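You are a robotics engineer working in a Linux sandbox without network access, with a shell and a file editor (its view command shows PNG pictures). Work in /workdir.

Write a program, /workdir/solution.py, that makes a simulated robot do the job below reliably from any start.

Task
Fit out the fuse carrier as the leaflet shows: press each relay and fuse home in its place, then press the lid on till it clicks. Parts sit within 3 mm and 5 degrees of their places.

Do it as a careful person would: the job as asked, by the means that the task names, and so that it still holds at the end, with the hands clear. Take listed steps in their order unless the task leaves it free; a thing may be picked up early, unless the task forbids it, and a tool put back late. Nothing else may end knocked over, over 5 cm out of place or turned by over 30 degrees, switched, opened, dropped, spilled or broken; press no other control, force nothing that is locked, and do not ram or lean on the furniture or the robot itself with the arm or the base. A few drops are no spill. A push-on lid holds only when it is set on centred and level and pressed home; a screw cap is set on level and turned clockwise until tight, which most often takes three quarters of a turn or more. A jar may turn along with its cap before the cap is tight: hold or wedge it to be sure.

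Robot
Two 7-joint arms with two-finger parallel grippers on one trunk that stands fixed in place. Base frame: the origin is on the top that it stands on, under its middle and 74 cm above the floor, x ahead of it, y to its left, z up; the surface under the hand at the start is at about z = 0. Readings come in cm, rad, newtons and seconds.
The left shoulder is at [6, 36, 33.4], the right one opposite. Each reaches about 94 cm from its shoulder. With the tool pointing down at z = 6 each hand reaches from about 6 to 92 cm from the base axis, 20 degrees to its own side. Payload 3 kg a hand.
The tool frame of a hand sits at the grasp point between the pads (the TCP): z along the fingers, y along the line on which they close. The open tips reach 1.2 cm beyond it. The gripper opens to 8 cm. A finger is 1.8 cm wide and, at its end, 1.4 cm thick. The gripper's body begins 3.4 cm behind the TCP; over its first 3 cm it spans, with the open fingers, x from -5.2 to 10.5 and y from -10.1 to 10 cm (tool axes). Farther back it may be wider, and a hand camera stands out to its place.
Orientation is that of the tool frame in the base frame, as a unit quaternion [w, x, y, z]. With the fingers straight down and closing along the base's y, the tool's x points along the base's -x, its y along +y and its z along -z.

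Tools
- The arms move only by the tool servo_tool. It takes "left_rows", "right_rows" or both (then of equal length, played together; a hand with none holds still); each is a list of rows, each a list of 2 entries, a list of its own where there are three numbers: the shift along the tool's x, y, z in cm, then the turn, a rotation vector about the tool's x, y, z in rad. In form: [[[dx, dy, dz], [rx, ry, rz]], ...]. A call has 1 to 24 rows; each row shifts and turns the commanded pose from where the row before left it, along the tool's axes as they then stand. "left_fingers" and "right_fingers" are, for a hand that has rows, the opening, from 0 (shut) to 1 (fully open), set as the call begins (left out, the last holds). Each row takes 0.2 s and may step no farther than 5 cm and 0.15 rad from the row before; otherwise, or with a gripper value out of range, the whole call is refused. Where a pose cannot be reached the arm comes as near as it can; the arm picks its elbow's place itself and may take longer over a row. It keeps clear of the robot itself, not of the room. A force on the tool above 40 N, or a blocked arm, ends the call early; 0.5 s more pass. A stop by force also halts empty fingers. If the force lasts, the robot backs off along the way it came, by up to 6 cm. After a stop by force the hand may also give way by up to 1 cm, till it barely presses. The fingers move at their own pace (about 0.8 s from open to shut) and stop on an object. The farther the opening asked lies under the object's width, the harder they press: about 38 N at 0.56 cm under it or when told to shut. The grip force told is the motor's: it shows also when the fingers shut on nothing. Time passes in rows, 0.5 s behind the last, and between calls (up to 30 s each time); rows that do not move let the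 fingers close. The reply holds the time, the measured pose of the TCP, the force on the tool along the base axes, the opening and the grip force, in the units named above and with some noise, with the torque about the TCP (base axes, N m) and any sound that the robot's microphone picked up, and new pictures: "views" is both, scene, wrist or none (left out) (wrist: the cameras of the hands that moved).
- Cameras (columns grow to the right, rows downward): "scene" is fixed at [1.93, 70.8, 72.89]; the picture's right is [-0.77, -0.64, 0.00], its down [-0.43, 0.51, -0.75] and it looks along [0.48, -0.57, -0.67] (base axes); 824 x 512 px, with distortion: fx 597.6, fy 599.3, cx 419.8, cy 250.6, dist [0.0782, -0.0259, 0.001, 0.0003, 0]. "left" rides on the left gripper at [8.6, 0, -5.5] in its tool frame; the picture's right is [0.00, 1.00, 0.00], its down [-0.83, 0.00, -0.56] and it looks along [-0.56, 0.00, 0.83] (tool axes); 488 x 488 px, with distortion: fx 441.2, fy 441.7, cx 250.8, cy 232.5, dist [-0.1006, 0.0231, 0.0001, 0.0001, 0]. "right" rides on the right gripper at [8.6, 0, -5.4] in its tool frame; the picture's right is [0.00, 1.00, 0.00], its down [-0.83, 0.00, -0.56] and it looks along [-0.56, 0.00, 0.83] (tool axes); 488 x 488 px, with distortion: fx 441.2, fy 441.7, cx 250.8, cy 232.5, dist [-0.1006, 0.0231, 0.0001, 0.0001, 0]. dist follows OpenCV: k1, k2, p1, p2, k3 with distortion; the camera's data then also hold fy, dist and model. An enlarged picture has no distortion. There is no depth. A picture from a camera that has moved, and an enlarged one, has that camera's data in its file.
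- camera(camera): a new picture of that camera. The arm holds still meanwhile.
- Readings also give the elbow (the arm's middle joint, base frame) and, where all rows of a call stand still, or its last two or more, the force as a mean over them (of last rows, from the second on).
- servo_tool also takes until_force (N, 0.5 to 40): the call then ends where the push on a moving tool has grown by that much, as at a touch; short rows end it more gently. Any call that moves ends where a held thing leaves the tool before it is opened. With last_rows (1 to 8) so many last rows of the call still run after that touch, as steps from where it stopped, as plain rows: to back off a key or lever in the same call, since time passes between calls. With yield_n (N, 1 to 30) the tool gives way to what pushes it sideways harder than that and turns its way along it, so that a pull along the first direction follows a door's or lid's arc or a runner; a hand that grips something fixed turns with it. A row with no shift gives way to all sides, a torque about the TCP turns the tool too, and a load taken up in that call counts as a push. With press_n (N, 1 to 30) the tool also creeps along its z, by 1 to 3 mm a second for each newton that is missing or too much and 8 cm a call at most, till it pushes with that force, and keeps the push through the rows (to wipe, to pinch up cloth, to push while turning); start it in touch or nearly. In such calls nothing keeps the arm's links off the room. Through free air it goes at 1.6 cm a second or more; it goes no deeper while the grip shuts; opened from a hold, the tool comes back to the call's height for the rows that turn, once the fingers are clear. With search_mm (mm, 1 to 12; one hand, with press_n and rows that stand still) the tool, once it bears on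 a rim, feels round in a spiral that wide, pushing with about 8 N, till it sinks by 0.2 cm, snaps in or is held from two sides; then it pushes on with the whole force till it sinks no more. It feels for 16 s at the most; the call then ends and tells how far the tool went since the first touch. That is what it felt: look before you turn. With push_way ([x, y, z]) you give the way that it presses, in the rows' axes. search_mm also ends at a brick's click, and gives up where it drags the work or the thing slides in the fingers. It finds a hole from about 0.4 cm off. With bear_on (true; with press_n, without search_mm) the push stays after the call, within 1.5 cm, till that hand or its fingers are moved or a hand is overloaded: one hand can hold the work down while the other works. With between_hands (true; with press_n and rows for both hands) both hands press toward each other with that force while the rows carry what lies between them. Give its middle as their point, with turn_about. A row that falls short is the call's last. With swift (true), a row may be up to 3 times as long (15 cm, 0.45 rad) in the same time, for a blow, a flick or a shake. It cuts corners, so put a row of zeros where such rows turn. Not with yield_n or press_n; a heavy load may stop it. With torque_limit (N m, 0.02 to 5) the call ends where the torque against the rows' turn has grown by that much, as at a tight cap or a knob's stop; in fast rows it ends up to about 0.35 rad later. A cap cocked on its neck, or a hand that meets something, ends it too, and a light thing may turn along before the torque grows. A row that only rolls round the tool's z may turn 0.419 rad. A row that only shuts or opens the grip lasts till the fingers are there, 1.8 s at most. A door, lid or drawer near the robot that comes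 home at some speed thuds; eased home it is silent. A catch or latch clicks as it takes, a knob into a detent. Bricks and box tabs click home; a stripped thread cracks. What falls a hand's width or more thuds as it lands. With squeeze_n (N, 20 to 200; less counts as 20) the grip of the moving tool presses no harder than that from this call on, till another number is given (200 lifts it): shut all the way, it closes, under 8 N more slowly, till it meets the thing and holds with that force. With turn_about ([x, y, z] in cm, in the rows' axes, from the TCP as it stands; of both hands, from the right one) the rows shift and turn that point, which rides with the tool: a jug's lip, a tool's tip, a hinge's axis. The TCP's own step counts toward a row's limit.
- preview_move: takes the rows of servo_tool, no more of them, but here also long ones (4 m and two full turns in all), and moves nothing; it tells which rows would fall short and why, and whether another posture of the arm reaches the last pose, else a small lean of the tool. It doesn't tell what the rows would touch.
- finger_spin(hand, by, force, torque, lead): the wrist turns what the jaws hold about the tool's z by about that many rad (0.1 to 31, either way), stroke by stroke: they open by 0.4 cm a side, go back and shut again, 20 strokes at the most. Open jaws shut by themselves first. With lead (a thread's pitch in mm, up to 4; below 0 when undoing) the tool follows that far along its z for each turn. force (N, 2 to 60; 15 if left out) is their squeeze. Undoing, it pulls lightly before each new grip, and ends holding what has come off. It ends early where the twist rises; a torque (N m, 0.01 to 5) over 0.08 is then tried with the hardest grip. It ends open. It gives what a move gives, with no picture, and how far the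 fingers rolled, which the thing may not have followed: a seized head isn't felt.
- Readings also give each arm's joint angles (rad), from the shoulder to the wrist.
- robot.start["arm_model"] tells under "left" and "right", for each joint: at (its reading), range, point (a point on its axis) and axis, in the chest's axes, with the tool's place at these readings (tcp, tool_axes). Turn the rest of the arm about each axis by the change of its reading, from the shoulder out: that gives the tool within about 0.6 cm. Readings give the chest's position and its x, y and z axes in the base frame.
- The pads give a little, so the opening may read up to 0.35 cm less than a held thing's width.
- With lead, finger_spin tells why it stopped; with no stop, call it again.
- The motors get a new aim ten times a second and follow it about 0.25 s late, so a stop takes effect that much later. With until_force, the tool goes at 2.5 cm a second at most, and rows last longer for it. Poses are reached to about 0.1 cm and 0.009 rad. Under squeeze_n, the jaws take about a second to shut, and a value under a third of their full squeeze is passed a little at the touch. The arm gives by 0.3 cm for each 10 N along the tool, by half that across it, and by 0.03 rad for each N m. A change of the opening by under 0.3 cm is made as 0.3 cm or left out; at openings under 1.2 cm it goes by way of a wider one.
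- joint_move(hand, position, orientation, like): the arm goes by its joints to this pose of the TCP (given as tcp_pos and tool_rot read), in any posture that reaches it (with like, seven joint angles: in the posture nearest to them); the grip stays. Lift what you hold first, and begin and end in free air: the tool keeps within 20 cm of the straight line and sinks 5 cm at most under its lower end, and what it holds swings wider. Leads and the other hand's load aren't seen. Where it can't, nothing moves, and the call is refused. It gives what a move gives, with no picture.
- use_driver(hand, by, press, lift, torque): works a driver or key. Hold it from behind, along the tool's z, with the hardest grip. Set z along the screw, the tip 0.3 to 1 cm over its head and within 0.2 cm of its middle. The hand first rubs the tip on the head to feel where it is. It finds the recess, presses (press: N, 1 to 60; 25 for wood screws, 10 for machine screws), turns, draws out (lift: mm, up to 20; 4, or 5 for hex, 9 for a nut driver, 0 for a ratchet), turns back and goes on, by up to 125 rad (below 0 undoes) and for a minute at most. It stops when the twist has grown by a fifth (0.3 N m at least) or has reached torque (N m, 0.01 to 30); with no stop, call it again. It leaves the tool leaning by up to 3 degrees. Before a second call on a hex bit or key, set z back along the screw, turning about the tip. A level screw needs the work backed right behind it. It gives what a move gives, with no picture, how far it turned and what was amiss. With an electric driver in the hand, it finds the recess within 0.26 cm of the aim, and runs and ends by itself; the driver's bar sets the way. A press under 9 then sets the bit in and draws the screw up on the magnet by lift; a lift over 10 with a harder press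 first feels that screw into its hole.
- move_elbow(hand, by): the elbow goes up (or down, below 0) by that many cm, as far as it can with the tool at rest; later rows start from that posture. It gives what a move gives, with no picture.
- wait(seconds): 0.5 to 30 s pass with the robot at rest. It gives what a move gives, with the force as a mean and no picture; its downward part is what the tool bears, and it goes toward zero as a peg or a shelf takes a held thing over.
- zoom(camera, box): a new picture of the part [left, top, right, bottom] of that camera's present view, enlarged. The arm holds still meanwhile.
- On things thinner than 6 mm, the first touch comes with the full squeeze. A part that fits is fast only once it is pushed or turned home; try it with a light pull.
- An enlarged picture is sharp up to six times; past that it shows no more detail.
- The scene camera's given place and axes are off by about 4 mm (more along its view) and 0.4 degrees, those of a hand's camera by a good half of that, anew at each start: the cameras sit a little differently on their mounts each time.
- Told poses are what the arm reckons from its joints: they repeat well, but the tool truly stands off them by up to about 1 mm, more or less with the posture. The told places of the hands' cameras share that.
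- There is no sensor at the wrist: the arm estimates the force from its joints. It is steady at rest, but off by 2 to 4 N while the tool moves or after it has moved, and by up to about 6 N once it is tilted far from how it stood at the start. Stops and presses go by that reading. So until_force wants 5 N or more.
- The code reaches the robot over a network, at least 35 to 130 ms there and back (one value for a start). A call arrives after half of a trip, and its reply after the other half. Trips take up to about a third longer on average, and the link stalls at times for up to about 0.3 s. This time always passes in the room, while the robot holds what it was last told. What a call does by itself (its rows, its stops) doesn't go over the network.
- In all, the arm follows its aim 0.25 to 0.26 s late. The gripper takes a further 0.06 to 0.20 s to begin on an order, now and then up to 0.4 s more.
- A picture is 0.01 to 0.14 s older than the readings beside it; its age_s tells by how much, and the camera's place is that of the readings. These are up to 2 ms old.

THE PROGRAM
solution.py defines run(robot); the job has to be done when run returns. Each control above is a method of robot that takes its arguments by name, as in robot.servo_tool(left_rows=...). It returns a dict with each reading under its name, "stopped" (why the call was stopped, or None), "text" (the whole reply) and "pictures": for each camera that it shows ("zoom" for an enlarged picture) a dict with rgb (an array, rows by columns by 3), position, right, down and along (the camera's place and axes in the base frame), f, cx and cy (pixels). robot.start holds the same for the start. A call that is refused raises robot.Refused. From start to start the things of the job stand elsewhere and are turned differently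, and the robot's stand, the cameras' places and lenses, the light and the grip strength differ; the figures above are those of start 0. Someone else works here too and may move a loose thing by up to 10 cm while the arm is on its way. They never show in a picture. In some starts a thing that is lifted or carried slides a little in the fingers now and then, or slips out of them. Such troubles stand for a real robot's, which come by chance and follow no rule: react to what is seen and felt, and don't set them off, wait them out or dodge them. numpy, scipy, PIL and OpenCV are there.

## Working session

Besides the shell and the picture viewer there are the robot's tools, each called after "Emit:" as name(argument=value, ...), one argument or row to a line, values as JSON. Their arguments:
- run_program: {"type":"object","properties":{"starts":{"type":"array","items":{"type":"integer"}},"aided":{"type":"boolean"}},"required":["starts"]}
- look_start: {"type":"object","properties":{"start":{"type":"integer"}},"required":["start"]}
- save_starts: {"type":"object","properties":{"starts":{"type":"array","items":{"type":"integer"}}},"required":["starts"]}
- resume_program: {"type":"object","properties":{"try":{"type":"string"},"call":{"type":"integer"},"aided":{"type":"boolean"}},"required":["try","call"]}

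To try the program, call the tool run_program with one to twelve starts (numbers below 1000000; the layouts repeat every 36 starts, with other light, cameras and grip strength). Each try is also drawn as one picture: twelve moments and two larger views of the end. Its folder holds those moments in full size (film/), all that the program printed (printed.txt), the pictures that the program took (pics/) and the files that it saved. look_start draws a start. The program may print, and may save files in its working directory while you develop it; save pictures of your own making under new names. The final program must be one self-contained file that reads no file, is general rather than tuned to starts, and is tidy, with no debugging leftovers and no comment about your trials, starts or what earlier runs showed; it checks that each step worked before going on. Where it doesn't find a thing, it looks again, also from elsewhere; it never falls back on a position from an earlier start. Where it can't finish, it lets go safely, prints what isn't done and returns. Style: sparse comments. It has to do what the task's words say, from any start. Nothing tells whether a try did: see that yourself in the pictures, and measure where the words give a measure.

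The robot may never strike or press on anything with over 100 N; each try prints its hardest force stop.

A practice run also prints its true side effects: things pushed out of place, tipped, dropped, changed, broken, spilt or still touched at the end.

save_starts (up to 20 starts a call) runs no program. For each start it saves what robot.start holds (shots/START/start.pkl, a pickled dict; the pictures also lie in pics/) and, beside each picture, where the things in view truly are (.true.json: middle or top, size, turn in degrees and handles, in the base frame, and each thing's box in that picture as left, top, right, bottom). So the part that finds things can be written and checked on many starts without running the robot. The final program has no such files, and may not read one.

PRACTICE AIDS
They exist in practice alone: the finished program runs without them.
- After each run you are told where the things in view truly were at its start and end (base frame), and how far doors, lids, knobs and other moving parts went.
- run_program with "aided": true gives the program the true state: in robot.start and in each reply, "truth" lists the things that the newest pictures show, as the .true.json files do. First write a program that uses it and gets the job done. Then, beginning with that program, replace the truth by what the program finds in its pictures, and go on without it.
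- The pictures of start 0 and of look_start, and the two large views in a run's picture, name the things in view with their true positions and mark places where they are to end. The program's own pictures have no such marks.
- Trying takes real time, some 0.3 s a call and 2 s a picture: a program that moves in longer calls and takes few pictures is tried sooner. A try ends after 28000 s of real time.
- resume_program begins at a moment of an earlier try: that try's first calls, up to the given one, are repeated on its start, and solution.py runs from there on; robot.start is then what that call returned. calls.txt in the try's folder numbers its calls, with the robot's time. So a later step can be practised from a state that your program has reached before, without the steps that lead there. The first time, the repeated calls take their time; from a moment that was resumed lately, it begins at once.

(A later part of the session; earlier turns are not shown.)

```bash
cd /workdir && cat src/c_rig.py src/h_scout.py
```

```text
# ---------------------------------------------------------------- the robot

TABLE = block(BASE, (-200, -200, -50), (200, 200, 0))
WALL = block(BASE, (67, -200, 0), (200, 200, 200))
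POST = [block(BASE, (0, 0, 0), (0, 0, 5), 4.8),
        block(BASE, (-8, -2.4, 9.0), (7.1, 2.4, 10.8)),
        block(shift(-0.3, 0, 10) @ turn(Y, -6.6), (-2.2, -1.5, 0), (2.2, 1.5, 90))]
STILL = [[0.0, 0.0, 0.0], [0.0, 0.0, 0.0]]
FULL_GAP = 8.0


def reading_pose(state, hand):
    w, x, y, z = state[hand + '_tool_rot']
    return pose(state[hand + '_tcp_pos'], Rotation.from_quat([x, y, z, w]).as_matrix())


def steps_between(A, B, step, angle=0.14):
    """Poses along the straight way from A to B, B being the last."""
    D = inv(A) @ B
    d = np.r_[D[:3, 3], rotvec(D)]
    n = max(1, int(np.ceil(max(np.linalg.norm(d[:3]) / step, np.linalg.norm(d[3:]) / angle))))
    return [nudged(A, d * (i + 1) / n) for i in range(n)]


class Rig:
    """The two arms: readings, straight moves, and joint moves that keep clear of all known things."""

    def __init__(self, robot):
        self.robot = robot
        self.state = dict(robot.start)
        self.chain = {hand: Chain(robot.start, hand) for hand in HANDS}
        self.load = {hand: np.zeros((0, 4)) for hand in HANDS}
        self.things = {}
        self.clutter = 28.0
        self.lens = robot.start['pictures']
        self.camera = {hand: inv(self.tool(hand)) @ camera_pose(self.lens[hand]) for hand in HANDS}
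        self.mount = {hand: BASE for hand in HANDS}
        self.tints = {hand: [] for hand in HANDS}
        self.fixtures = [TABLE, WALL] + POST + [solid for hand in HANDS for solid in self.stand(hand)]

    def stand(self, hand, spare=0.0):
        """The part of an arm that stays in place: column, foot, plate, housing and shoulder."""
        shoulder = pose(self.chain[hand].shoulder)
        foot = shift(*shoulder[:2, 3])
        return [block(foot, 0 * Z, 30 * Z, 7.5 + spare), block(foot, 0 * Z, 6 * Z, 9 + spare),
                block(foot, (-16, -9.5, 0), (1, 9.5, 1.6)), block(foot, (-14, -7.5, 0), (0, 7.5, 13), spare),
                block(shoulder, 0 * Z, 0 * Z, 11 + spare)]

    def call(self, name, **arguments):
        try:
            reply = getattr(self.robot, name)(**arguments)
        except self.robot.Refused as refusal:
            print('   REFUSED', name, refusal, np.array(arguments.get('like', 0)))  #DBG
            raise Setback(f'{name} was refused: {refusal}')
        self.state.update(reply)
        trace(self, name, arguments, reply)  #DBG
        return reply

    def tool(self, hand):
        return reading_pose(self.state, hand)

    def joints(self, hand):
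        return np.array(self.state[hand + '_joint angles'], float)

    def gap(self, hand):
        return self.state[hand + '_finger_gap']

    def force(self, hand):
        return np.array(self.state[hand + '_force'], float)

    def hand(self, hand):
        return np.r_[hand_balls(self.gap(hand)), self.load[hand]]

    def scenery(self, skip=()):
        return self.fixtures + [solid for name, solids in self.things.items() if name not in skip for solid in solids]

    def arm_solids(self, hand, q):
        centres, radii = self.chain[hand].balls(q, np.zeros((0, 4)))
        return (hand_solids(self.chain[hand].tool(q)[0], self.gap(hand))
                + [block(pose(centre), 0 * Z, 0 * Z, radius) for centre, radius in zip(centres[0], radii)])

    def solids(self, hand, skip=()):
        return self.scenery(skip) + self.arm_solids(OTHER[hand], self.joints(OTHER[hand]))

    def look(self, hand, point=None, half=3.3, skip=()):
        """A view from the hand's camera: all it sees, or half cm to each side of the point."""
        lens = self.lens[hand]
        size = len(lens['rgb'])
        centre, reach = np.full(2, size / 2), size / 2
        if point is not None:
            local = apply(inv(self.tool(hand) @ self.camera[hand]), point)
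            ray = local[:2] / max(local[2], 1)
            reach = np.clip(lens['f'] * half / max(local[2], 1), size / 12, size / 2)
            centre = np.clip(ray * (1 + lens['dist'][0] * min(ray @ ray, 1)) * lens['f'] + [lens['cx'], lens['cy']], reach, size - reach)
        picture = self.call('zoom', camera=hand, box=[int(v) for v in (*(centre - reach), *(centre + reach))])['pictures']['zoom']
        tint = white_balance(picture['rgb']) if point is None and len(self.tints[hand]) < 4 else None
        self.tints[hand] += [] if tint is None else [tint]
        view = View(picture, self.mount[hand], np.mean(self.tints[hand] or [1.0], 0))
        solids = hand_solids(self.tool(hand), self.gap(hand))[:4] + self.solids(hand, skip)[1:]
        view.screens = [solid for solid in solids if view.covers(solid)]
        seen(self, hand, picture, view)  #DBG
        return view

    def rows(self, hand, goal, step):
        poses = [self.tool(hand)]
        poses += steps_between(poses[0], goal, step)
        return [[D[:3, 3].tolist(), rotvec(D).tolist()] for D in (inv(a) @ b for a, b in zip(poses, poses[1:]))]

    def can_reach(self, hand, goal):
        return 'fall short' not in self.call('preview_move', **{hand + '_rows': self.rows(hand, goal, 1.5)[:24]})['text']

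    def can_take(self, hand, goal):
        """Whether the robot knows of any posture for that tool pose."""
        D = inv(self.tool(hand)) @ goal
        rows = [[D[:3, 3].tolist(), rotvec(D).tolist()]]
        return 'no clear posture' not in self.call('preview_move', **{hand + '_rows': rows})['text']

    def line(self, hand, goal, step=3.5, gap=None, **options):
        """Straight move of the tool; returns why it stopped early, or None."""
        rows = self.rows(hand, goal, step)
        if gap is not None:
            options[hand + '_fingers'] = gap / FULL_GAP
        for first in range(0, len(rows), 24):
            stopped = self.call('servo_tool', **{hand + '_rows': rows[first:first + 24]}, **options)['stopped']
            if stopped:
                return stopped
        return None

    def glide(self, hand, goal, **options):
        """A straight move that has to arrive; rows count from the commanded pose, which a push leaves too deep."""
        for _ in range(3):
            stopped = self.line(hand, goal, **options)
            miss, angle = gap_between(self.tool(hand), goal)
            if miss < 0.3 or (stopped and 'left the tool' not in stopped):
                break
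        if miss > 0.6 or angle > 4:
            raise Setback(f'the {hand} hand fell short by {miss:.1f} cm ({stopped})')

    def fingers(self, hand, gap, **options):
        self.call('servo_tool', **{hand + '_rows': [STILL], hand + '_fingers': gap / FULL_GAP}, **options)
        return self.gap(hand)

    def creep(self, hand, goal):
        """A slow move to the goal that also takes up what the joints' friction leaves over."""
        self.glide(hand, goal, step=1.5)
        for _ in range(2):
            self.call('wait', seconds=0.5)
            miss = inv(self.tool(hand)) @ goal
            if np.linalg.norm(miss[:3, 3]) < 0.07:
                break
            self.line(hand, nudged(self.tool(hand), 0.5 * np.r_[miss[:3, 3], rotvec(miss)]))

    def press(self, hand, newtons, rows, **options):
        """Pushes straight down; returns the reply's text."""
        down = (-self.tool(hand)[2, :3]).tolist()
        return self.call('servo_tool', **{hand + '_rows': [STILL] * rows}, press_n=newtons, push_way=down, **options)['text']

    def options(self, hand, goal, onward=(), solids=None, balls=None, count=8):
        """Clear postures for the goal, best first, from which the tool can go on through further poses."""
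        chain = self.chain[hand]
        solids = self.solids(hand) if solids is None else solids
        balls = self.hand(hand) if balls is None else balls
        large, bulk = balls[balls[:, 3] > 4], balls[balls[:, 3] > 1]
        q = chain.postures(goal)
        cost = chain.strain(q) + 0.12 * np.abs(q - self.joints(hand)).max(1)
        for _ in range(count):
            if not np.isfinite(cost).any():
                return
            best, least = q[cost.argmin()], cost.min()
            cost[np.abs(q - best).max(1) < 0.5] = np.inf
            if clearance(*chain.balls(best, balls), solids)[0] < 0.7:
                continue
            track = chain.follow(onward, best) if len(onward) else best[None]
            if track is not None and clearance(*chain.balls(track, large), solids).min() > 0.7:
                gap = clearance(*chain.balls(np.r_[[best], track], bulk), self.stand(OTHER[hand])).min()
                yield best, max(least, chain.strain(track).max()) + np.interp(gap, (0.7, 2.0, 3.2), (5, 1.2, 0))

    def route(self, hand, end):
        """Postures through which joint moves lead clear of everything to the end posture, or None."""
        chain, balls = self.chain[hand], self.hand(hand)
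        solids = self.solids(hand) + self.stand(OTHER[hand], 1.5)
        start = self.joints(hand)

        def gaps(q):
            centres, radii = chain.balls(q, balls)
            return np.c_[clearance(centres, radii, solids), (centres[..., 2] - radii).min(1) - self.clutter]

        def is_clear(a, b):
            along = gaps(np.linspace(a, b, 3 + int(np.abs(b - a).max() / 0.04)))
            return (along.min(0) > np.minimum(np.minimum(along[0], along[-1]) - 0.3, 2.0)).all()

        if is_clear(start, end):
            return [end]
        nodes = []
        for q in (start, end):
            T = chain.tool(q)[0]
            for way in (Z, -T[:3, 2], unit((30, 0, 45) - T[:3, 3])):
                for length in (6, 14, 26):
                    track = chain.follow(steps_between(T, pose(way * length) @ T, 4), q)
                    nodes += [] if track is None else [track[-1]]
        for q1, q2, q7 in itertools.product((-0.7, 0.1, 0.9), (-0.9, -0.4), (start[6], end[6])):
            nodes.append([q1, q2, 0, 1.6 - q2 * 1.2, 0, 1.3, q7])
        rng = np.random.default_rng(0)
        scattered = start + rng.random((30, 7)) * (end - start) + rng.normal(0, 0.3, (30, 7)) - [0, 0.35, 0, 0, 0, 0, 0]
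        nodes = np.clip(np.r_[nodes, scattered], chain.low + 0.1, chain.high - 0.1)
        nodes = np.r_[[start, end], nodes[gaps(nodes).min(1) > 2.5]]
        length = np.abs(nodes[:, None] - nodes).max(2) + 0.5
        length[0, 1], checked = np.inf, set()
        for _ in range(120):
            before = dijkstra(length, indices=0, return_predecessors=True)[1]
            if before[1] < 0:
                break
            way = [1]
            while way[0]:
                way.insert(0, before[way[0]])
            for edge in zip(way, way[1:]):
                if edge not in checked and not is_clear(*nodes[list(edge)]):
                    length[edge] = np.inf
                    break
                checked.add(edge)
            else:
                return list(nodes[way[1:]])
        return None

    def swing(self, hand, q):
        """A joint move, in halves where the tool would stray too far or the robot finds no way for a single one."""
        start = self.joints(hand)
        poses = self.chain[hand].tool(np.linspace(start, q, 13))
        p = poses[:, :3, 3]
        if np.linalg.norm(p - np.linspace(p[0], p[-1], 13), axis=1).max() < 15 and p[:, 2].min() > min(p[[0, -1], 2]) - 3.5:
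            x, y, z, w = Rotation.from_matrix(poses[-1, :3, :3]).as_quat().tolist()
            try:
                reply = self.call('joint_move', hand=hand, position=p[-1].tolist(), orientation=[w, x, y, z], like=q.tolist())
            except Setback:
                if np.abs(q - start).max() < 0.4:
                    if not self.can_reach(hand, poses[-1]):
                        raise
                    return self.glide(hand, poses[-1], until_force=15)
            else:
                if reply['stopped'] or gap_between(self.tool(hand), poses[-1])[0] > 1.5:
                    raise Setback(f'the {hand} arm did not arrive ({reply["stopped"]})')
                if np.abs(self.joints(hand) - q).max() > 1.0:
                    raise Setback(f'the {hand} arm took another posture')
                return None
        self.swing(hand, (start + q) / 2)
        return self.swing(hand, q)

    def travel(self, hand, goal, onward=(), skip=(), like=None):
        """Brings the tool to the goal by a clear way, in the given posture or the best one."""
        why, tries = 'no clear way', 0
        if not all(self.can_take(hand, T) for T in [goal, *onward[-1:]]):
            raise Setback(f'the {hand} arm has no posture for that place')
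        for q, _ in self.options(hand, goal, onward, self.solids(hand, skip)) if like is None else [(like, 0)]:
            try:
                way = self.route(hand, q)
                for via in way or ():
                    self.swing(hand, via)
                if way:
                    return
            except Setback as setback:
                why, tries = setback, tries + 1
                if self.state['stopped'] or tries > 2:
                    break
        raise Setback(f'the {hand} arm could not travel: {why}')

# ---------------------------------------------------------------- finding things

SURVEY = [(37, 6), (19, 20), (34, 39)]
SEARCH = [(30, 0), (42, 22), (42, -22), (16, 16), (16, -16), (26, 44), (26, -44), (46, 44), (46, -44),
          (3, 15), (3, -15), (12, 56), (12, -56), (58, 30), (58, -30), (36, 64), (36, -64)]
FOUND = 0.42
PARKED = np.array([-2.1, 0, 1.2, 2.0, 0, 1.7, 0])


class Scout(Rig):
    """Finds the things on the bench and keeps track of them."""

    def __init__(self, robot):
        super().__init__(robot)
        self.parts = make_parts()
        self.carrier = self.lid = self.holder = self.held = self.grasp = None
        self.sights = []

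    def supports(self):
        return self.things['carrier'] + self.things['racks'] + self.things.get('lid', [])[:1]

    def socket(self, part):
        return self.carrier @ part.seat

    def socketed(self, part):
        """Whether the part was last seen with its pins in its socket."""
        if part.pose is None:
            return False
        off = inv(self.socket(part)) @ part.pose
        return (np.abs(off[:3, 3]) < (0.4, 0.4, 0.8)).all() and min(gap_between(off, way)[1] for way in part.twins) < 10

    def note_carrier(self, T):
        self.carrier = T
        self.things.update(carrier=carrier_solids(T), racks=rack_solids(T))

    def note_lid(self, T):
        self.lid = T
        self.things['lid'] = [] if T is None else lid_solids(T)

    def note(self, part, T, leads=()):
        part.pose, part.leads = T, list(leads) if T is None else [apply(T, part.middle)]
        rough = [block(pose(lead), (-2.2, -2.2, -1.5), (2.2, 2.2, part.half[0])) for lead in part.leads[:1]]
        self.things[part.name] = rough if T is None else part.solids(T)

    def park(self, hand):
        """Swings the arm out to its side, with the shoulder's housing turned away from the bench's middle."""
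        goal = self.chain[hand].tool(PARKED)[0]
        if gap_between(self.tool(hand), goal)[0] > 3:
            try:
                self.travel(hand, goal, like=PARKED)
            except Setback:
                self.travel(hand, goal)

    def aimed(self, hand, point, away, yaw, pitch):
        """The tool pose from which the camera has the point a little above the middle of its picture."""
        T = hand_down((0, 0, 0), yaw, pitch)
        return pose(point - apply(T @ self.camera[hand], (0, -0.08 * away, away))) @ T

    def watch(self, point, away):
        """Brings a camera to where it sees the point, from another side than lately; returns its hand."""
        around = point + np.array([(x, y, 0) for x in (-1.3, 0, 1.3) for y in (-1.3, 0, 1.3)])
        screens = [solid for solid in self.scenery()[1:] if distance(point, solid) > 0]
        choices = []
        for hand, yaw, pitch in itertools.product(HANDS, range(0, 360, 30), (8, 25)):
            goal = self.aimed(hand, point, away, yaw, pitch)
            eye = apply(goal, self.camera[hand][:3, 3])
            cost = (6 * hidden(around, eye, screens).mean() + 0.02 * pitch + 0.02 * np.linalg.norm(goal[:3, 3] - self.tool(hand)[:3, 3])
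                    + 3 * sum(np.linalg.norm(eye - old) < 0.4 * away for old in self.sights))
            for _, strain in itertools.islice(self.options(hand, goal, solids=self.scenery(), count=2), 1):
                choices.append((cost + strain, hand, goal, eye))
        for _, hand, goal, eye in sorted(choices, key=lambda choice: choice[0])[:3]:
            try:
                self.park(OTHER[hand])
                self.travel(hand, goal)
                self.sights.append(eye)
                return hand
            except Setback as setback:
                print(setback)
        return None

    def survey(self):
        """Calibrates both cameras and finds the carrier, the leaflet, the lid and about where the parts are."""
        views = []
        for hand in HANDS:
            self.line(hand, shift(z=max(40 - self.tool(hand)[2, 3], 0.1)) @ self.tool(hand), gap=6.4)
        for hand in HANDS:
            self.park(OTHER[hand])
            for x, y in SURVEY:
                self.travel(hand, self.aimed(hand, np.array([x, SIDE[hand] * y, 0]), 48, 0, 30))
                if self.mount[hand] is BASE:
                    self.mount[hand] = pose(find_mount(self.look(hand), self.tool(hand), self.gap(hand)))
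                    self.fingers(hand, 0)
                views.append(self.look(hand))
        carrier, leaflet = CARRIER_WORDS.search(views, CARRIER_TOP), find_leaflet(views)
        for x, y in SEARCH:
            if carrier is not None and leaflet is not None:
                break
            hand = self.watch(np.array([x, y, 0.0]), 52)
            views += [self.look(hand)] if hand else []
            carrier = CARRIER_WORDS.search(views[-1:], CARRIER_TOP) if carrier is None else carrier
            leaflet = find_leaflet(views) if leaflet is None else leaflet
        if carrier is None:
            raise Setback('the carrier was not found')
        self.note_carrier(carrier)
        self.things['leaflet'] = [] if leaflet is None else leaflet_solids(leaflet)
        self.note_lid(LID_WORDS.search(views, LID_TOP))
        self.clutter = 5.0
        for view in views:
            view.screens += self.things['leaflet']
            for part in self.parts:
                self.glimpse(part, view)

    def glimpse(self, part, view):
        """Updates about where the part may be; returns the spots that this view offers."""
        screens, view.screens = view.screens, [s for s in view.screens if not any(s is own for own in self.things.get(part.name, ()))]
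        spots = part.spots(view, self.supports())
        if part.pose is None or not any(np.linalg.norm(spot - part.leads[0]) < 2 for spot in spots):
            unseen = [lead for lead in part.leads if not view.shows(lead + np.r_[np.eye(3), -np.eye(3)[:2]], 8).all()]
            if part.pose is None or not unseen:
                self.note(part, None, spots[:2] + unseen + spots[2:])
        view.screens = screens
        return spots

    def examine(self, hand, part, spots):
        """Looks closely at the spots till the part is at one of them."""
        for spot in spots[:3]:
            view = self.look(hand, spot, 3.6, skip=[part.name])
            for pixel in sorted(part.blobs(view), key=lambda p: np.linalg.norm(p - view.project(spot)))[:1]:
                T, rating = part.locate(view, pixel, self.supports())
                if np.linalg.norm(apply(T, part.middle) - apply(self.socket(part), part.middle)) < 3:
                    T, rating = max((T, rating), part.in_socket(view, self.socket(part)), key=lambda fit: fit[1])
                report('examine', self, part, view, T, rating)  #DBG
                if rating > FOUND:
                    self.note(part, T)
                    part.view = view
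                    return True
            if part.pose is None:
                self.note(part, None, [lead for lead in part.leads if np.linalg.norm(lead - spot) > 2])
        return False

    def check_lid(self, view):
        """Follows the lid, should it have been moved."""
        view.screens = [s for s in view.screens if not any(s is own for own in self.things['lid'])]
        known = self.lid is not None
        if known and LID_WORDS.match(view, self.lid, 0.7, 0.15, (-2, 0, 2))[0] > 0.55:
            return
        found = LID_WORDS.search([view], LID_TOP)
        if found is not None or (known and view.shows(apply(self.lid, LID_WORDS.words[:, :3] * [1, 1, 0] + 0.1 * Z), 15).all()):
            self.note_lid(found)

    def find(self, part):
        """Measures where the part and its neighbours lie now."""
        self.sights, places = [], [(np.array([x, y, 1.0]), 44) for x, y in SEARCH * 2]
        last = part.leads[0] if part.leads else self.carrier[:3, 3]
        places.sort(key=lambda place: np.linalg.norm(place[0] - last))
        places = [(last, 40)] + places[::2] + places[1::2]
        for tries in range(len(places) + 4):
            point, away = (part.leads[0], 28) if part.leads and tries % 3 < 2 else places.pop(0) if places else (last, 28)
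            hand = self.watch(point, away)
            if hand is None:
                continue
            if self.gap(hand) > 1:
                self.fingers(hand, 0)
            view = self.look(hand)
            spots = {other: self.glimpse(other, view) for other in self.parts if not other.seated}
            self.check_lid(view)
            if self.examine(hand, part, spots.pop(part)):
                for other in spots:
                    self.examine(hand, other, [spot for spot in spots[other] if np.linalg.norm(spot - part.leads[0]) < 14])
                return
        raise Setback(f'the {part.name} was not found')
```

```bash
cd /workdir && cat src/e_parts.py src/f_fixed.py
```

```text
# ---------------------------------------------------------------- the parts

def blade(material, root, across, width, length, tip, taper):
    outline = [(-width, 0), (-width, taper - length), (-tip, -length), (tip, -length), (width, taper - length), (width, 0)]
    return material, [np.array([*root, z]) + across * s / 2 for s, z in outline], 0.04


class Part:
    """A relay or fuse. Its frame lies under its body, z up, and is the socket's frame once it is seated."""

    def __init__(self, kind, colour, label, seat):
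        self.kind, self.colour, self.name = kind, colour, f'{colour} {label} {kind}'
        self.seat = shift(*seat)
        self.pose, self.view, self.leads, self.seated = None, None, [], False
        if kind == 'relay':
            self.half, self.height, self.pins = np.array([1.4, 1.4]), 2.6, 1.1
            boxes = [(colour, (-1.39, -1.39, 0.26), (1.39, 1.39, 2.6), 0.12),
                     ('black', (-1.4, -1.4, 0), (1.4, 1.4, 0.26), 0.05)]
            blades = [blade('brass', root, across, 0.64, 1.11, 0.36, 0.24)
                      for root, across in (((0.84, 0), Y), ((-0.84, 0), X), ((0, 0.84), X), ((0, -0.84), X))]
            self.turns = [turn(Z, a) for a in (0, 90, 180, 270)]
            self.twins = [BASE]
            self.rests = [turn(Y, 90) @ T for T in self.turns] + [BASE, turn(Y, 180)]
        else:
            self.half, self.height, self.pins = np.array([0.45, 1.46]), 2.16, 1.24
            boxes = [(colour, (-0.385, -1.415, 0), (0.385, 1.415, 1.88), 0.14),
                     (colour, (-0.45, -1.46, 1.83), (0.45, 1.46, 2.165), 0.08)]
            blades = [blade('silver', (0, y), Y, 0.82, 1.24, 0.54, 0.26) for y in (-0.83, 0.83)]
            self.turns = self.twins = [BASE, turn(Z, 180)]
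            self.rests = [turn(Y, 90), turn(X, 90), BASE, turn(Y, 180)]
        self.attitudes = np.array([(turn(Z, yaw) @ rest)[:3, :3] for rest in self.rests for yaw in range(0, 360, 15)])
        self.shape = Shape(boxes, blades)
        self.middle = np.array([0, 0, (boxes[0][1][2] + self.height) / 2])
        self.corners = np.array([(x * self.half[0], y * self.half[1], z) for x in (-1, 1) for y in (-1, 1) for z in (0, self.height)]
                                + [point for _, outline, _ in blades for point in outline[2:4]])
        self.grips = seat_grips(self)
        self.skin = np.r_[self.corners, self.shape.edges[0][::3], self.shape.faces[0][::2]]

    def solids(self, T):
        return [block(T, (*-self.half, 0), (*self.half, self.height)),
                block(T, self.corners[8:].min(0) - 0.1, self.corners[8:].max(0) * [1, 1, 0] + 0.1)]

    def blobs(self, view):
        """Pixel centres of patches with this part's colour and about its size, the largest first."""
        mask = view.likeness(self.colour) > 0.5
        if self.colour == 'grey':
            mask &= np.abs(view.rgb.max(2) / view.brightness() - 1.13) < 0.33
        scale = view.scale(view.at_height(view.size / 2, 1.5))
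        size = max(3, int(scale * (0.9 if self.colour in ('grey', 'yellow') else 0.35)))
        mask = cv2.morphologyEx(mask.astype(np.uint8), cv2.MORPH_CLOSE, np.ones((1 + 2 * int(scale * 0.1),) * 2))
        mask = cv2.morphologyEx(mask, cv2.MORPH_OPEN, cv2.getStructuringElement(cv2.MORPH_ELLIPSE, (size | 1,) * 2))
        _, _, stats, centres = cv2.connectedComponentsWithStats(mask)
        areas = [stat[4] / view.scale(view.at_height(centre, 1.5)) ** 2 for stat, centre in zip(stats[1:], centres[1:])]
        return [centres[1 + i] for i in np.argsort(areas)[::-1] if 1.2 < areas[i] < 24]

    def floors(self, view, pixel, supports):
        """The heights on which a part around that pixel may be lying, the highest first."""
        around = np.array([(x, y, 0) for x in (-0.7, 0.7) for y in (-0.7, 0.7)])
        heights = sorted({0.0, *(top_of(solid) for solid in supports)}, reverse=True)
        return [z for z in heights if z in terrain(view.at_height(pixel, z + self.half[0]) + around, supports)] or [0.0]

    def spots(self, view, supports):
        """Points where this part may be, the likeliest first."""
        found = []
        for pixel in self.blobs(view)[:6]:
            floor = self.floors(view, pixel, supports)[0]
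            point = view.at_height(pixel, floor + self.half[0])
            if view.shows(point[None])[0]:
                found.append((self.laid(view, self.attitudes, pixel, floor)[1].max(), point))
        return [point for score, point in sorted(found, key=lambda f: -f[0]) if score > 0.5]

    def locate(self, view, pixel, supports):
        """The pose of the loose part around that pixel, and how well it explains the picture."""
        fits = []
        for floor in self.floors(view, pixel, supports):
            seeds = distinct(*self.laid(view, self.attitudes, pixel, floor), 6, 35)
            fits += [self.settle([view], T, self.lying(T)) for T in self.rummage(view, seeds, floor, 0.0)]
        best, rating = max(fits, key=lambda fit: fit[1])
        room = self.room(best, supports)
        if room > 1.5:
            return best, rating
        leaning = [self.settle([view], T, self.leaning(T, supports)) for T in self.rummage(view, [best] + seeds, floor, 0.27)]
        bar = rating + np.interp(room, (-0.3, 0.1), (-0.1, 0.15))
        leaning = [fit for fit in leaning if fit[1] > bar and abs(self.room(fit[0], supports)) < 0.5]
        return max(leaning, key=lambda fit: fit[1], default=(best, rating))

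    def laid(self, view, R, pixels, floor):
        """Poses with those rotations that lie on the floor behind those pixels, and their scores."""
        poses = np.tile(BASE, (len(R), 1, 1))
        poses[:, :3, :3], pixels = R, np.broadcast_to(pixels, (len(R), 2))
        poses[:, :3, 3] = view.at_height(pixels, floor - (R[:, 2] @ (self.corners - self.middle).T).min(1)) - R @ self.middle
        return poses, self.shape.score(view, poses)[0]

    def rummage(self, view, seeds, floor, tilt):
        """The best few poses that a random search finds from the seeds."""
        rng, found = np.random.default_rng(0), []
        for T in seeds:
            for sigma in (1.0, 0.7, 0.4):
                jitter = rng.normal(0, sigma, (50, 5)) * (np.arange(50) > 0)[:, None]
                R = Rotation.from_rotvec(jitter[:, :3] * [tilt, tilt, 0.15]).as_matrix() @ T[:3, :3]
                pixels = view.project(apply(T, self.middle)) + jitter[:, 3:] * 0.28 * view.scale(T[:3, 3])
                poses, scores = self.laid(view, R, pixels, floor)
                T = poses[scores.argmax()]
            found.append((T, scores.max()))
        return distinct(*map(np.array, zip(*found)), 3, 10)

    def room(self, T, solids):
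        points = apply(T, self.skin)
        return min((distance(points, solid).min() for solid in solids), default=9.0)

    def levelled(self, T):
        """The pose T turned onto the nearest face and set on the bench."""
        up = T[:3, np.abs(T[2, :3]).argmax()]
        T = pose(apply(T, self.middle), cv2.Rodrigues(np.cross(up * np.sign(up[2]), Z))[0] @ T[:3, :3]) @ pose(-self.middle)
        return shift(z=-apply(T, self.corners)[:, 2].min()) @ T

    def lying(self, T):
        """A prior for a part that lies flat at the height of T."""
        up, floor = T[2, :3], apply(T, self.corners)[:, 2].min()
        return lambda P: np.r_[(P[2, :3] - up) / 0.02, (apply(P, self.corners)[:, 2].min() - floor) / 0.1]

    def leaning(self, T, supports):
        """A prior for a part that is turned about as T is and touches the bench and a support."""
        about_there, floor = near(T, 3.0, 14), apply(T, self.corners)[:, 2].min()
        close = [solid for solid in supports if self.room(T, [solid]) < 2]
        return lambda P: np.r_[about_there(P), (apply(P, self.corners)[:, 2].min() - floor) / 0.15, self.room(P, close) / 0.3]

    def squared(self, grasp):
        """The pose in the tool frame that the part takes between the pads when it is gripped about so."""
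        across = grasp[:3, np.abs(grasp[1, :2]).argmax()]
        grasp = pose(grasp[:3, 3], cv2.Rodrigues(np.cross(across * np.sign(across[1]), Y))[0] @ grasp[:3, :3])
        return shift(y=-apply(grasp, self.middle)[1]) @ grasp

    def in_hand(self, view, tool, grasp, doubt=0.06):
        """The pose in the tool frame of the part that was last held so and may have slid, and its rating."""
        steps = np.array(list(itertools.product(np.linspace(-0.9, 0.9, 7), np.linspace(-0.9, 0.9, 7), np.linspace(-32, 32, 9))))
        guesses = np.array([shift(x, 0, z) @ turn(Y, angle) @ grasp for x, z, angle in steps])
        scores = self.shape.score(view, tool @ guesses)[0] - np.abs(steps) @ [0.3, 0.3, 0.01]
        held, fits = near(tool, (0.4, doubt, 0.4), (1.2, 7, 1.2)), []
        for guess, bonus in ((grasp, 0.08), (guesses[scores.argmax()], 0.0)):
            T, rating = self.settle([view], tool @ guess, lambda P: held(P @ inv(guess)), (0.3, 0.25, 0.18, 0.12, 0.08, 0.06), 0)
            fits.append((inv(tool) @ T, rating + bonus))
        return max(fits, key=lambda fit: fit[1])

    def in_socket(self, view, seat):
        """The pose of the part if it is in that socket, home or not, and its rating."""
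        fits = [self.settle([view], T, near(T, (0.15, 0.15, 0.12), 3), pins=0) for T in (seat, shift(z=0.5) @ seat)]
        return max(fits, key=lambda fit: fit[1])

    def stripe(self, view, poses):
        """For each way round that a relay could be, how much its white stripe speaks for it."""
        line = np.linspace((-1.05, -0.9, self.height), (-1.05, 0.9, self.height), 9)
        points = np.array([apply(T, line) for T in poses])
        if self.kind != 'relay' or unit(view.eye - points[0, 0]) @ poses[0, :3, 2] < 0.3 or view.shows(points).mean(1).min() < 0.5:
            return 0.0
        white = np.median(view.sample(view.rgb.min(2), view.project(points)), axis=1)
        return 12 * np.clip(white / np.median(white) - 1.06, 0, 0.2)

    def settle(self, views, T, prior, reaches=(0.5, 0.35, 0.25, 0.18, 0.12, 0.08), pins=1):
        """Refines the pose T and rates it from 0 to about 1; a relay's stripe and pins vote on which way round it is."""
        T, _ = self.shape.fit(views, T, prior, reaches[:2])
        poses = np.array([T @ way for way in self.turns])
        votes = sum(pins * self.shape.score(view, poses)[0] + self.stripe(view, poses) for view in views)
        way = self.turns[votes.argmax()] if self.kind == 'relay' and votes.max() > votes[0] + 0.5 * (1 - pins) else BASE
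        T, support = self.shape.fit(views, T @ way, lambda P: prior(P @ inv(way)), reaches[2:])
        score, area = np.mean([self.shape.score(view, T[None]) for view in views], 0)[:, 0]
        return T, score / (area + 4 * self.half[0] + 3) + 0.8 * support


def top_of(solid):
    T, half, radius = solid
    return round(inv(T)[2, 3] + half[2] + radius, 1)


def terrain(points, supports):
    """The height of the bench or of the level support at each point."""
    heights = np.zeros(len(points))
    for solid in supports:
        over = distance(points * [1, 1, 0] + Z * inv(solid[0])[2, 3], solid) <= 0
        heights[over] = np.maximum(heights[over], top_of(solid))
    return heights


def distinct(poses, scores, count, degrees):
    """The best few poses whose z axes differ by more than that angle."""
    chosen, scores = [], scores.copy()
    while len(chosen) < count and np.isfinite(scores).any():
        chosen.append(poses[scores.argmax()])
        scores[poses[:, :3, 2] @ chosen[-1][:3, 2] > np.cos(np.radians(degrees))] = -np.inf
    return chosen


def make_parts():
    relays = [('yellow', 'FUEL', 0.0), ('green', 'FAN', 4.6), ('grey', 'HORN', -4.6)]
    fuses = [('blue', '60 A', 0.0), ('red', '50 A', 4.6), ('orange', '40 A', -4.6)]
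    return ([Part('relay', colour, label, (2.4, y)) for colour, label, y in relays]
            + [Part('fuse', colour, label, (-2.8, y)) for colour, label, y in fuses])


# ---------------------------------------------------------------- carrier, lid and leaflet

class Lettering:
    """White words on a dark top: (ink centre x, ink centre y, box centre y, length, ink area) each."""

    def __init__(self, words, letter, half):
        self.words, self.letter, self.half = np.array(words), letter, half

    @staticmethod
    def rectified(view, T, half, pitch, blur=0.0):
        a, b = (np.arange(-round(h / pitch), round(h / pitch) + 1) * pitch for h in half)
        points = apply(T, np.stack(np.meshgrid(a, b, [0], indexing='ij'), -1)[:, :, 0])
        key = 'ink', round(blur * view.scale(T[:3, 3]), 1)
        if key not in view.maps:
            view.maps[key] = cv2.GaussianBlur(view.rgb.min(2), (0, 0), max(key[1], 0.1))
        return view.sample(view.maps[key], view.project(points)), points, a, b

    def template(self, pitch):
        a, b = (np.arange(-round(h / pitch), round(h / pitch) + 1) * pitch for h in self.half)
        return sum(np.outer(ramp(np.abs(a - x) - self.letter / 2, pitch, -pitch), ramp(np.abs(b - y) - length / 2, pitch, -pitch))
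                   for x, _, y, length, _ in self.words).astype(np.float32)

    def match(self, view, T, reach, pitch, yaws):
        """The best correlation of the words within reach of T, and the pose that gives it."""
        best, template = (-1.0, T), self.template(pitch)
        for yaw in yaws:
            turned = T @ turn(Z, yaw)
            image, points, _, _ = self.rectified(view, turned, np.add(self.half, reach), pitch, 0.5 * pitch)
            valid = cv2.resize(view.shows(points[1::3, 1::3] + 0.1 * Z).astype(np.float32), image.shape[::-1]) > 0.5
            if valid.sum() < 50:
                continue
            image = np.where(valid, image, np.percentile(image[valid], 25)) + 6 * (np.indices(valid.shape).sum(0) % 2)
            fit = cv2.matchTemplate(image.astype(np.float32), template, cv2.TM_CCOEFF_NORMED)
            offset = (np.array(np.unravel_index(fit.argmax(), fit.shape)) - np.array(fit.shape) // 2) * pitch
            if fit.max() > best[0]:
                best = fit.max(), turned @ shift(*offset)
        return best

    def search(self, views, z):
        """The pose of a level top at height z that shows in one of the views, or None."""
        found = [(*self.match(view, pose(view.at_height(view.size / 2, z)), 26, 0.25, range(0, 360, 6)), view) for view in views]
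        for fit, T, view in sorted(found, key=lambda f: -f[0])[:3]:
            T = self.match(view, T, 0.6, 0.1, np.arange(-4, 4.1))[1]
            T, count = self.read(view, T, near(T, (1, 1, 0.05), (0.1, 0.1, 5)))
            if fit > 0.45 and count >= 5:
                return T
        return None

    def read(self, view, T, prior):
        """Refines the pose T from the ink centres of the words in full view; also tells how many these are."""
        count = 0
        for _ in range(4):
            model, seen = [], []
            for x, y, middle, length, area in self.words:
                half = self.letter / 2 + 0.3, length / 2 + 0.16
                image, points, a, b = self.rectified(view, T @ shift(x, middle), half, 0.03)
                if not view.shows(points[::4, ::8] + 0.1 * Z).all():
                    continue
                dark, bright = np.percentile(image, (15, 95))
                ink = ramp(image, dark + 0.15 * (bright - dark), bright)
                if bright > 1.35 * dark and 0.6 < ink.sum() * 0.03 ** 2 / area < 1.7 and ink[[0, -1]].mean() < 0.12:
                    model.append((x, y, 0))
                    seen.append(view.project(apply(T, (x + ink.sum(1) @ a / ink.sum(), middle + ink.sum(0) @ b / ink.sum(), 0))))
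            count = len(model)
            if not count:
                break
            sigma = 0.012 * view.scale(T[:3, 3]) + 0.05
            fit = least_squares(lambda d: np.r_[(view.project(apply(nudged(T, d), model)) - seen).ravel() / sigma, prior(nudged(T, d))],
                                np.zeros(6), loss='soft_l1', f_scale=2.0, x_scale=[1, 1, 1, 0.1, 0.1, 0.1])
            T = nudged(T, fit.x)
        return T, count


CARRIER_TOP = 4.4
CARRIER_WORDS = Lettering([(-4.07, -4.53, -4.56, 1.55, 0.47), (-4.07, 0.10, 0.04, 1.55, 0.5), (-4.07, 4.695, 4.64, 1.55, 0.5),
                           (0.335, -4.605, -4.57, 2.02, 0.7), (0.335, 0.07, 0.02, 1.98, 0.63), (0.335, 4.607, 4.63, 1.5, 0.53)],
                          0.56, (5.0, 7.3))
LID_TOP, LID_HANDLE, LID_SKIRT = 4.4, 1.8, 1.3
LID_WORDS = Lettering([(s * 3.23, s * y, s * middle, length, area) for s in (1, -1) for y, middle, length, area in
                       ((-3.05, -3.07, 3.0, 1.25), (-0.3, -0.33, 1.96, 0.82), (2.68, 2.75, 3.58, 1.39))], 0.68, (5.0, 7.3))
LEAFLET_LEAN = turn(Y, 29.5)


def carrier_solids(T):
    """The carrier, whose frame is the middle of its top, with its plate and bolts."""
    return ([block(T, (-5.15, -7.53, -4.4), (5.15, 7.53, 0)), block(T, (-5.6, -7.85, -4.4), (5.6, 7.85, -1.3)),
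             block(T, (-6.75, -10.4, -5), (6.75, 10.4, -3.8))]
            + [block(T @ shift(x, y), (-0.3, -0.3, -5), (0.3, 0.3, -3.5), 0.25) for x in (-5.72, 5.72) for y in (-9.38, 9.38)])


def rack_solids(T):
    """The two racks, which are fixed to the bench on either side of the carrier."""
    return [block(T @ shift(-3.8, 23.5), (-2.6, -9.55, -5), (2.6, 9.55, -2.7)),
            block(T @ shift(-6.7, -23.5), (-1.8, -8.95, -5), (1.8, 8.95, -2.6))]


def lid_solids(T):
    """The lid, whose frame is the middle of its top, and its handle."""
    return [block(T, (-5.5, -7.9, -LID_TOP), (5.5, 7.9, 0)), block(T, (-0.6, -2.9, 0), (0.6, 2.9, LID_HANDLE))]


def leaflet_solids(T):
    """The leaflet, whose frame is the middle of its front edge: front sheet, foot and back."""
    return [block(T @ LEAFLET_LEAN, (0.1, -21, 0), (2.5, 21, 30.5), 0.3), block(T, (0, -21, 0), (19.3, 21, 0.1), 0.2),
            block(T, (14, -21, 0), (19.3, 21, 26.5))]


def find_leaflet(views):
    """The pose of the leaflet, from the paper inside and the bench outside the edges of its front sheet, or None."""
    def rate(guesses, inset):
        along, up = np.linspace(-19, 19, 20), np.linspace(2, 16, 8)
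        rim = [np.r_[np.c_[0 * along, along, 0 * along + d], np.c_[0 * up, 0 * up + 21 - d, up], np.c_[0 * up, 0 * up + d - 21, up]]
               for d in (inset, -inset)]
        points = apply(LEAFLET_LEAN, np.concatenate(rim)) @ about('z', guesses[:, 2]).swapaxes(1, 2) + guesses[:, None] * [1, 1, 0]
        total = 0
        for view in views:
            pixels = view.project(points)
            paper = view.sample(view.likeness('paper') - 0.7 * view.likeness('wood'), pixels).reshape(len(guesses), 2, -1)
            total += ((paper[:, 0] - paper[:, 1]) * view.inside(pixels).reshape(paper.shape).all(1)).sum(1)
        return total

    best = np.array([45.0, 0, 0])
    for span, steps, inset in (((21, 40, 0.75), (22, 21, 21), 1.6), ((2, 6, 0.08), (9, 17, 9), 0.7), ((0.6, 1.2, 0.03), (9, 9, 9), 0.3)):
        guesses = best + np.array(list(itertools.product(*(np.linspace(-s, s, n) for s, n in zip(span, steps)))))
        scores = rate(guesses, inset)
        best = guesses[scores > scores.max() - 0.3].mean(0) if inset < 1 else guesses[scores.argmax()]
    return flat(*best[:2], np.degrees(best[2])) if scores.max() > 20 else None
```

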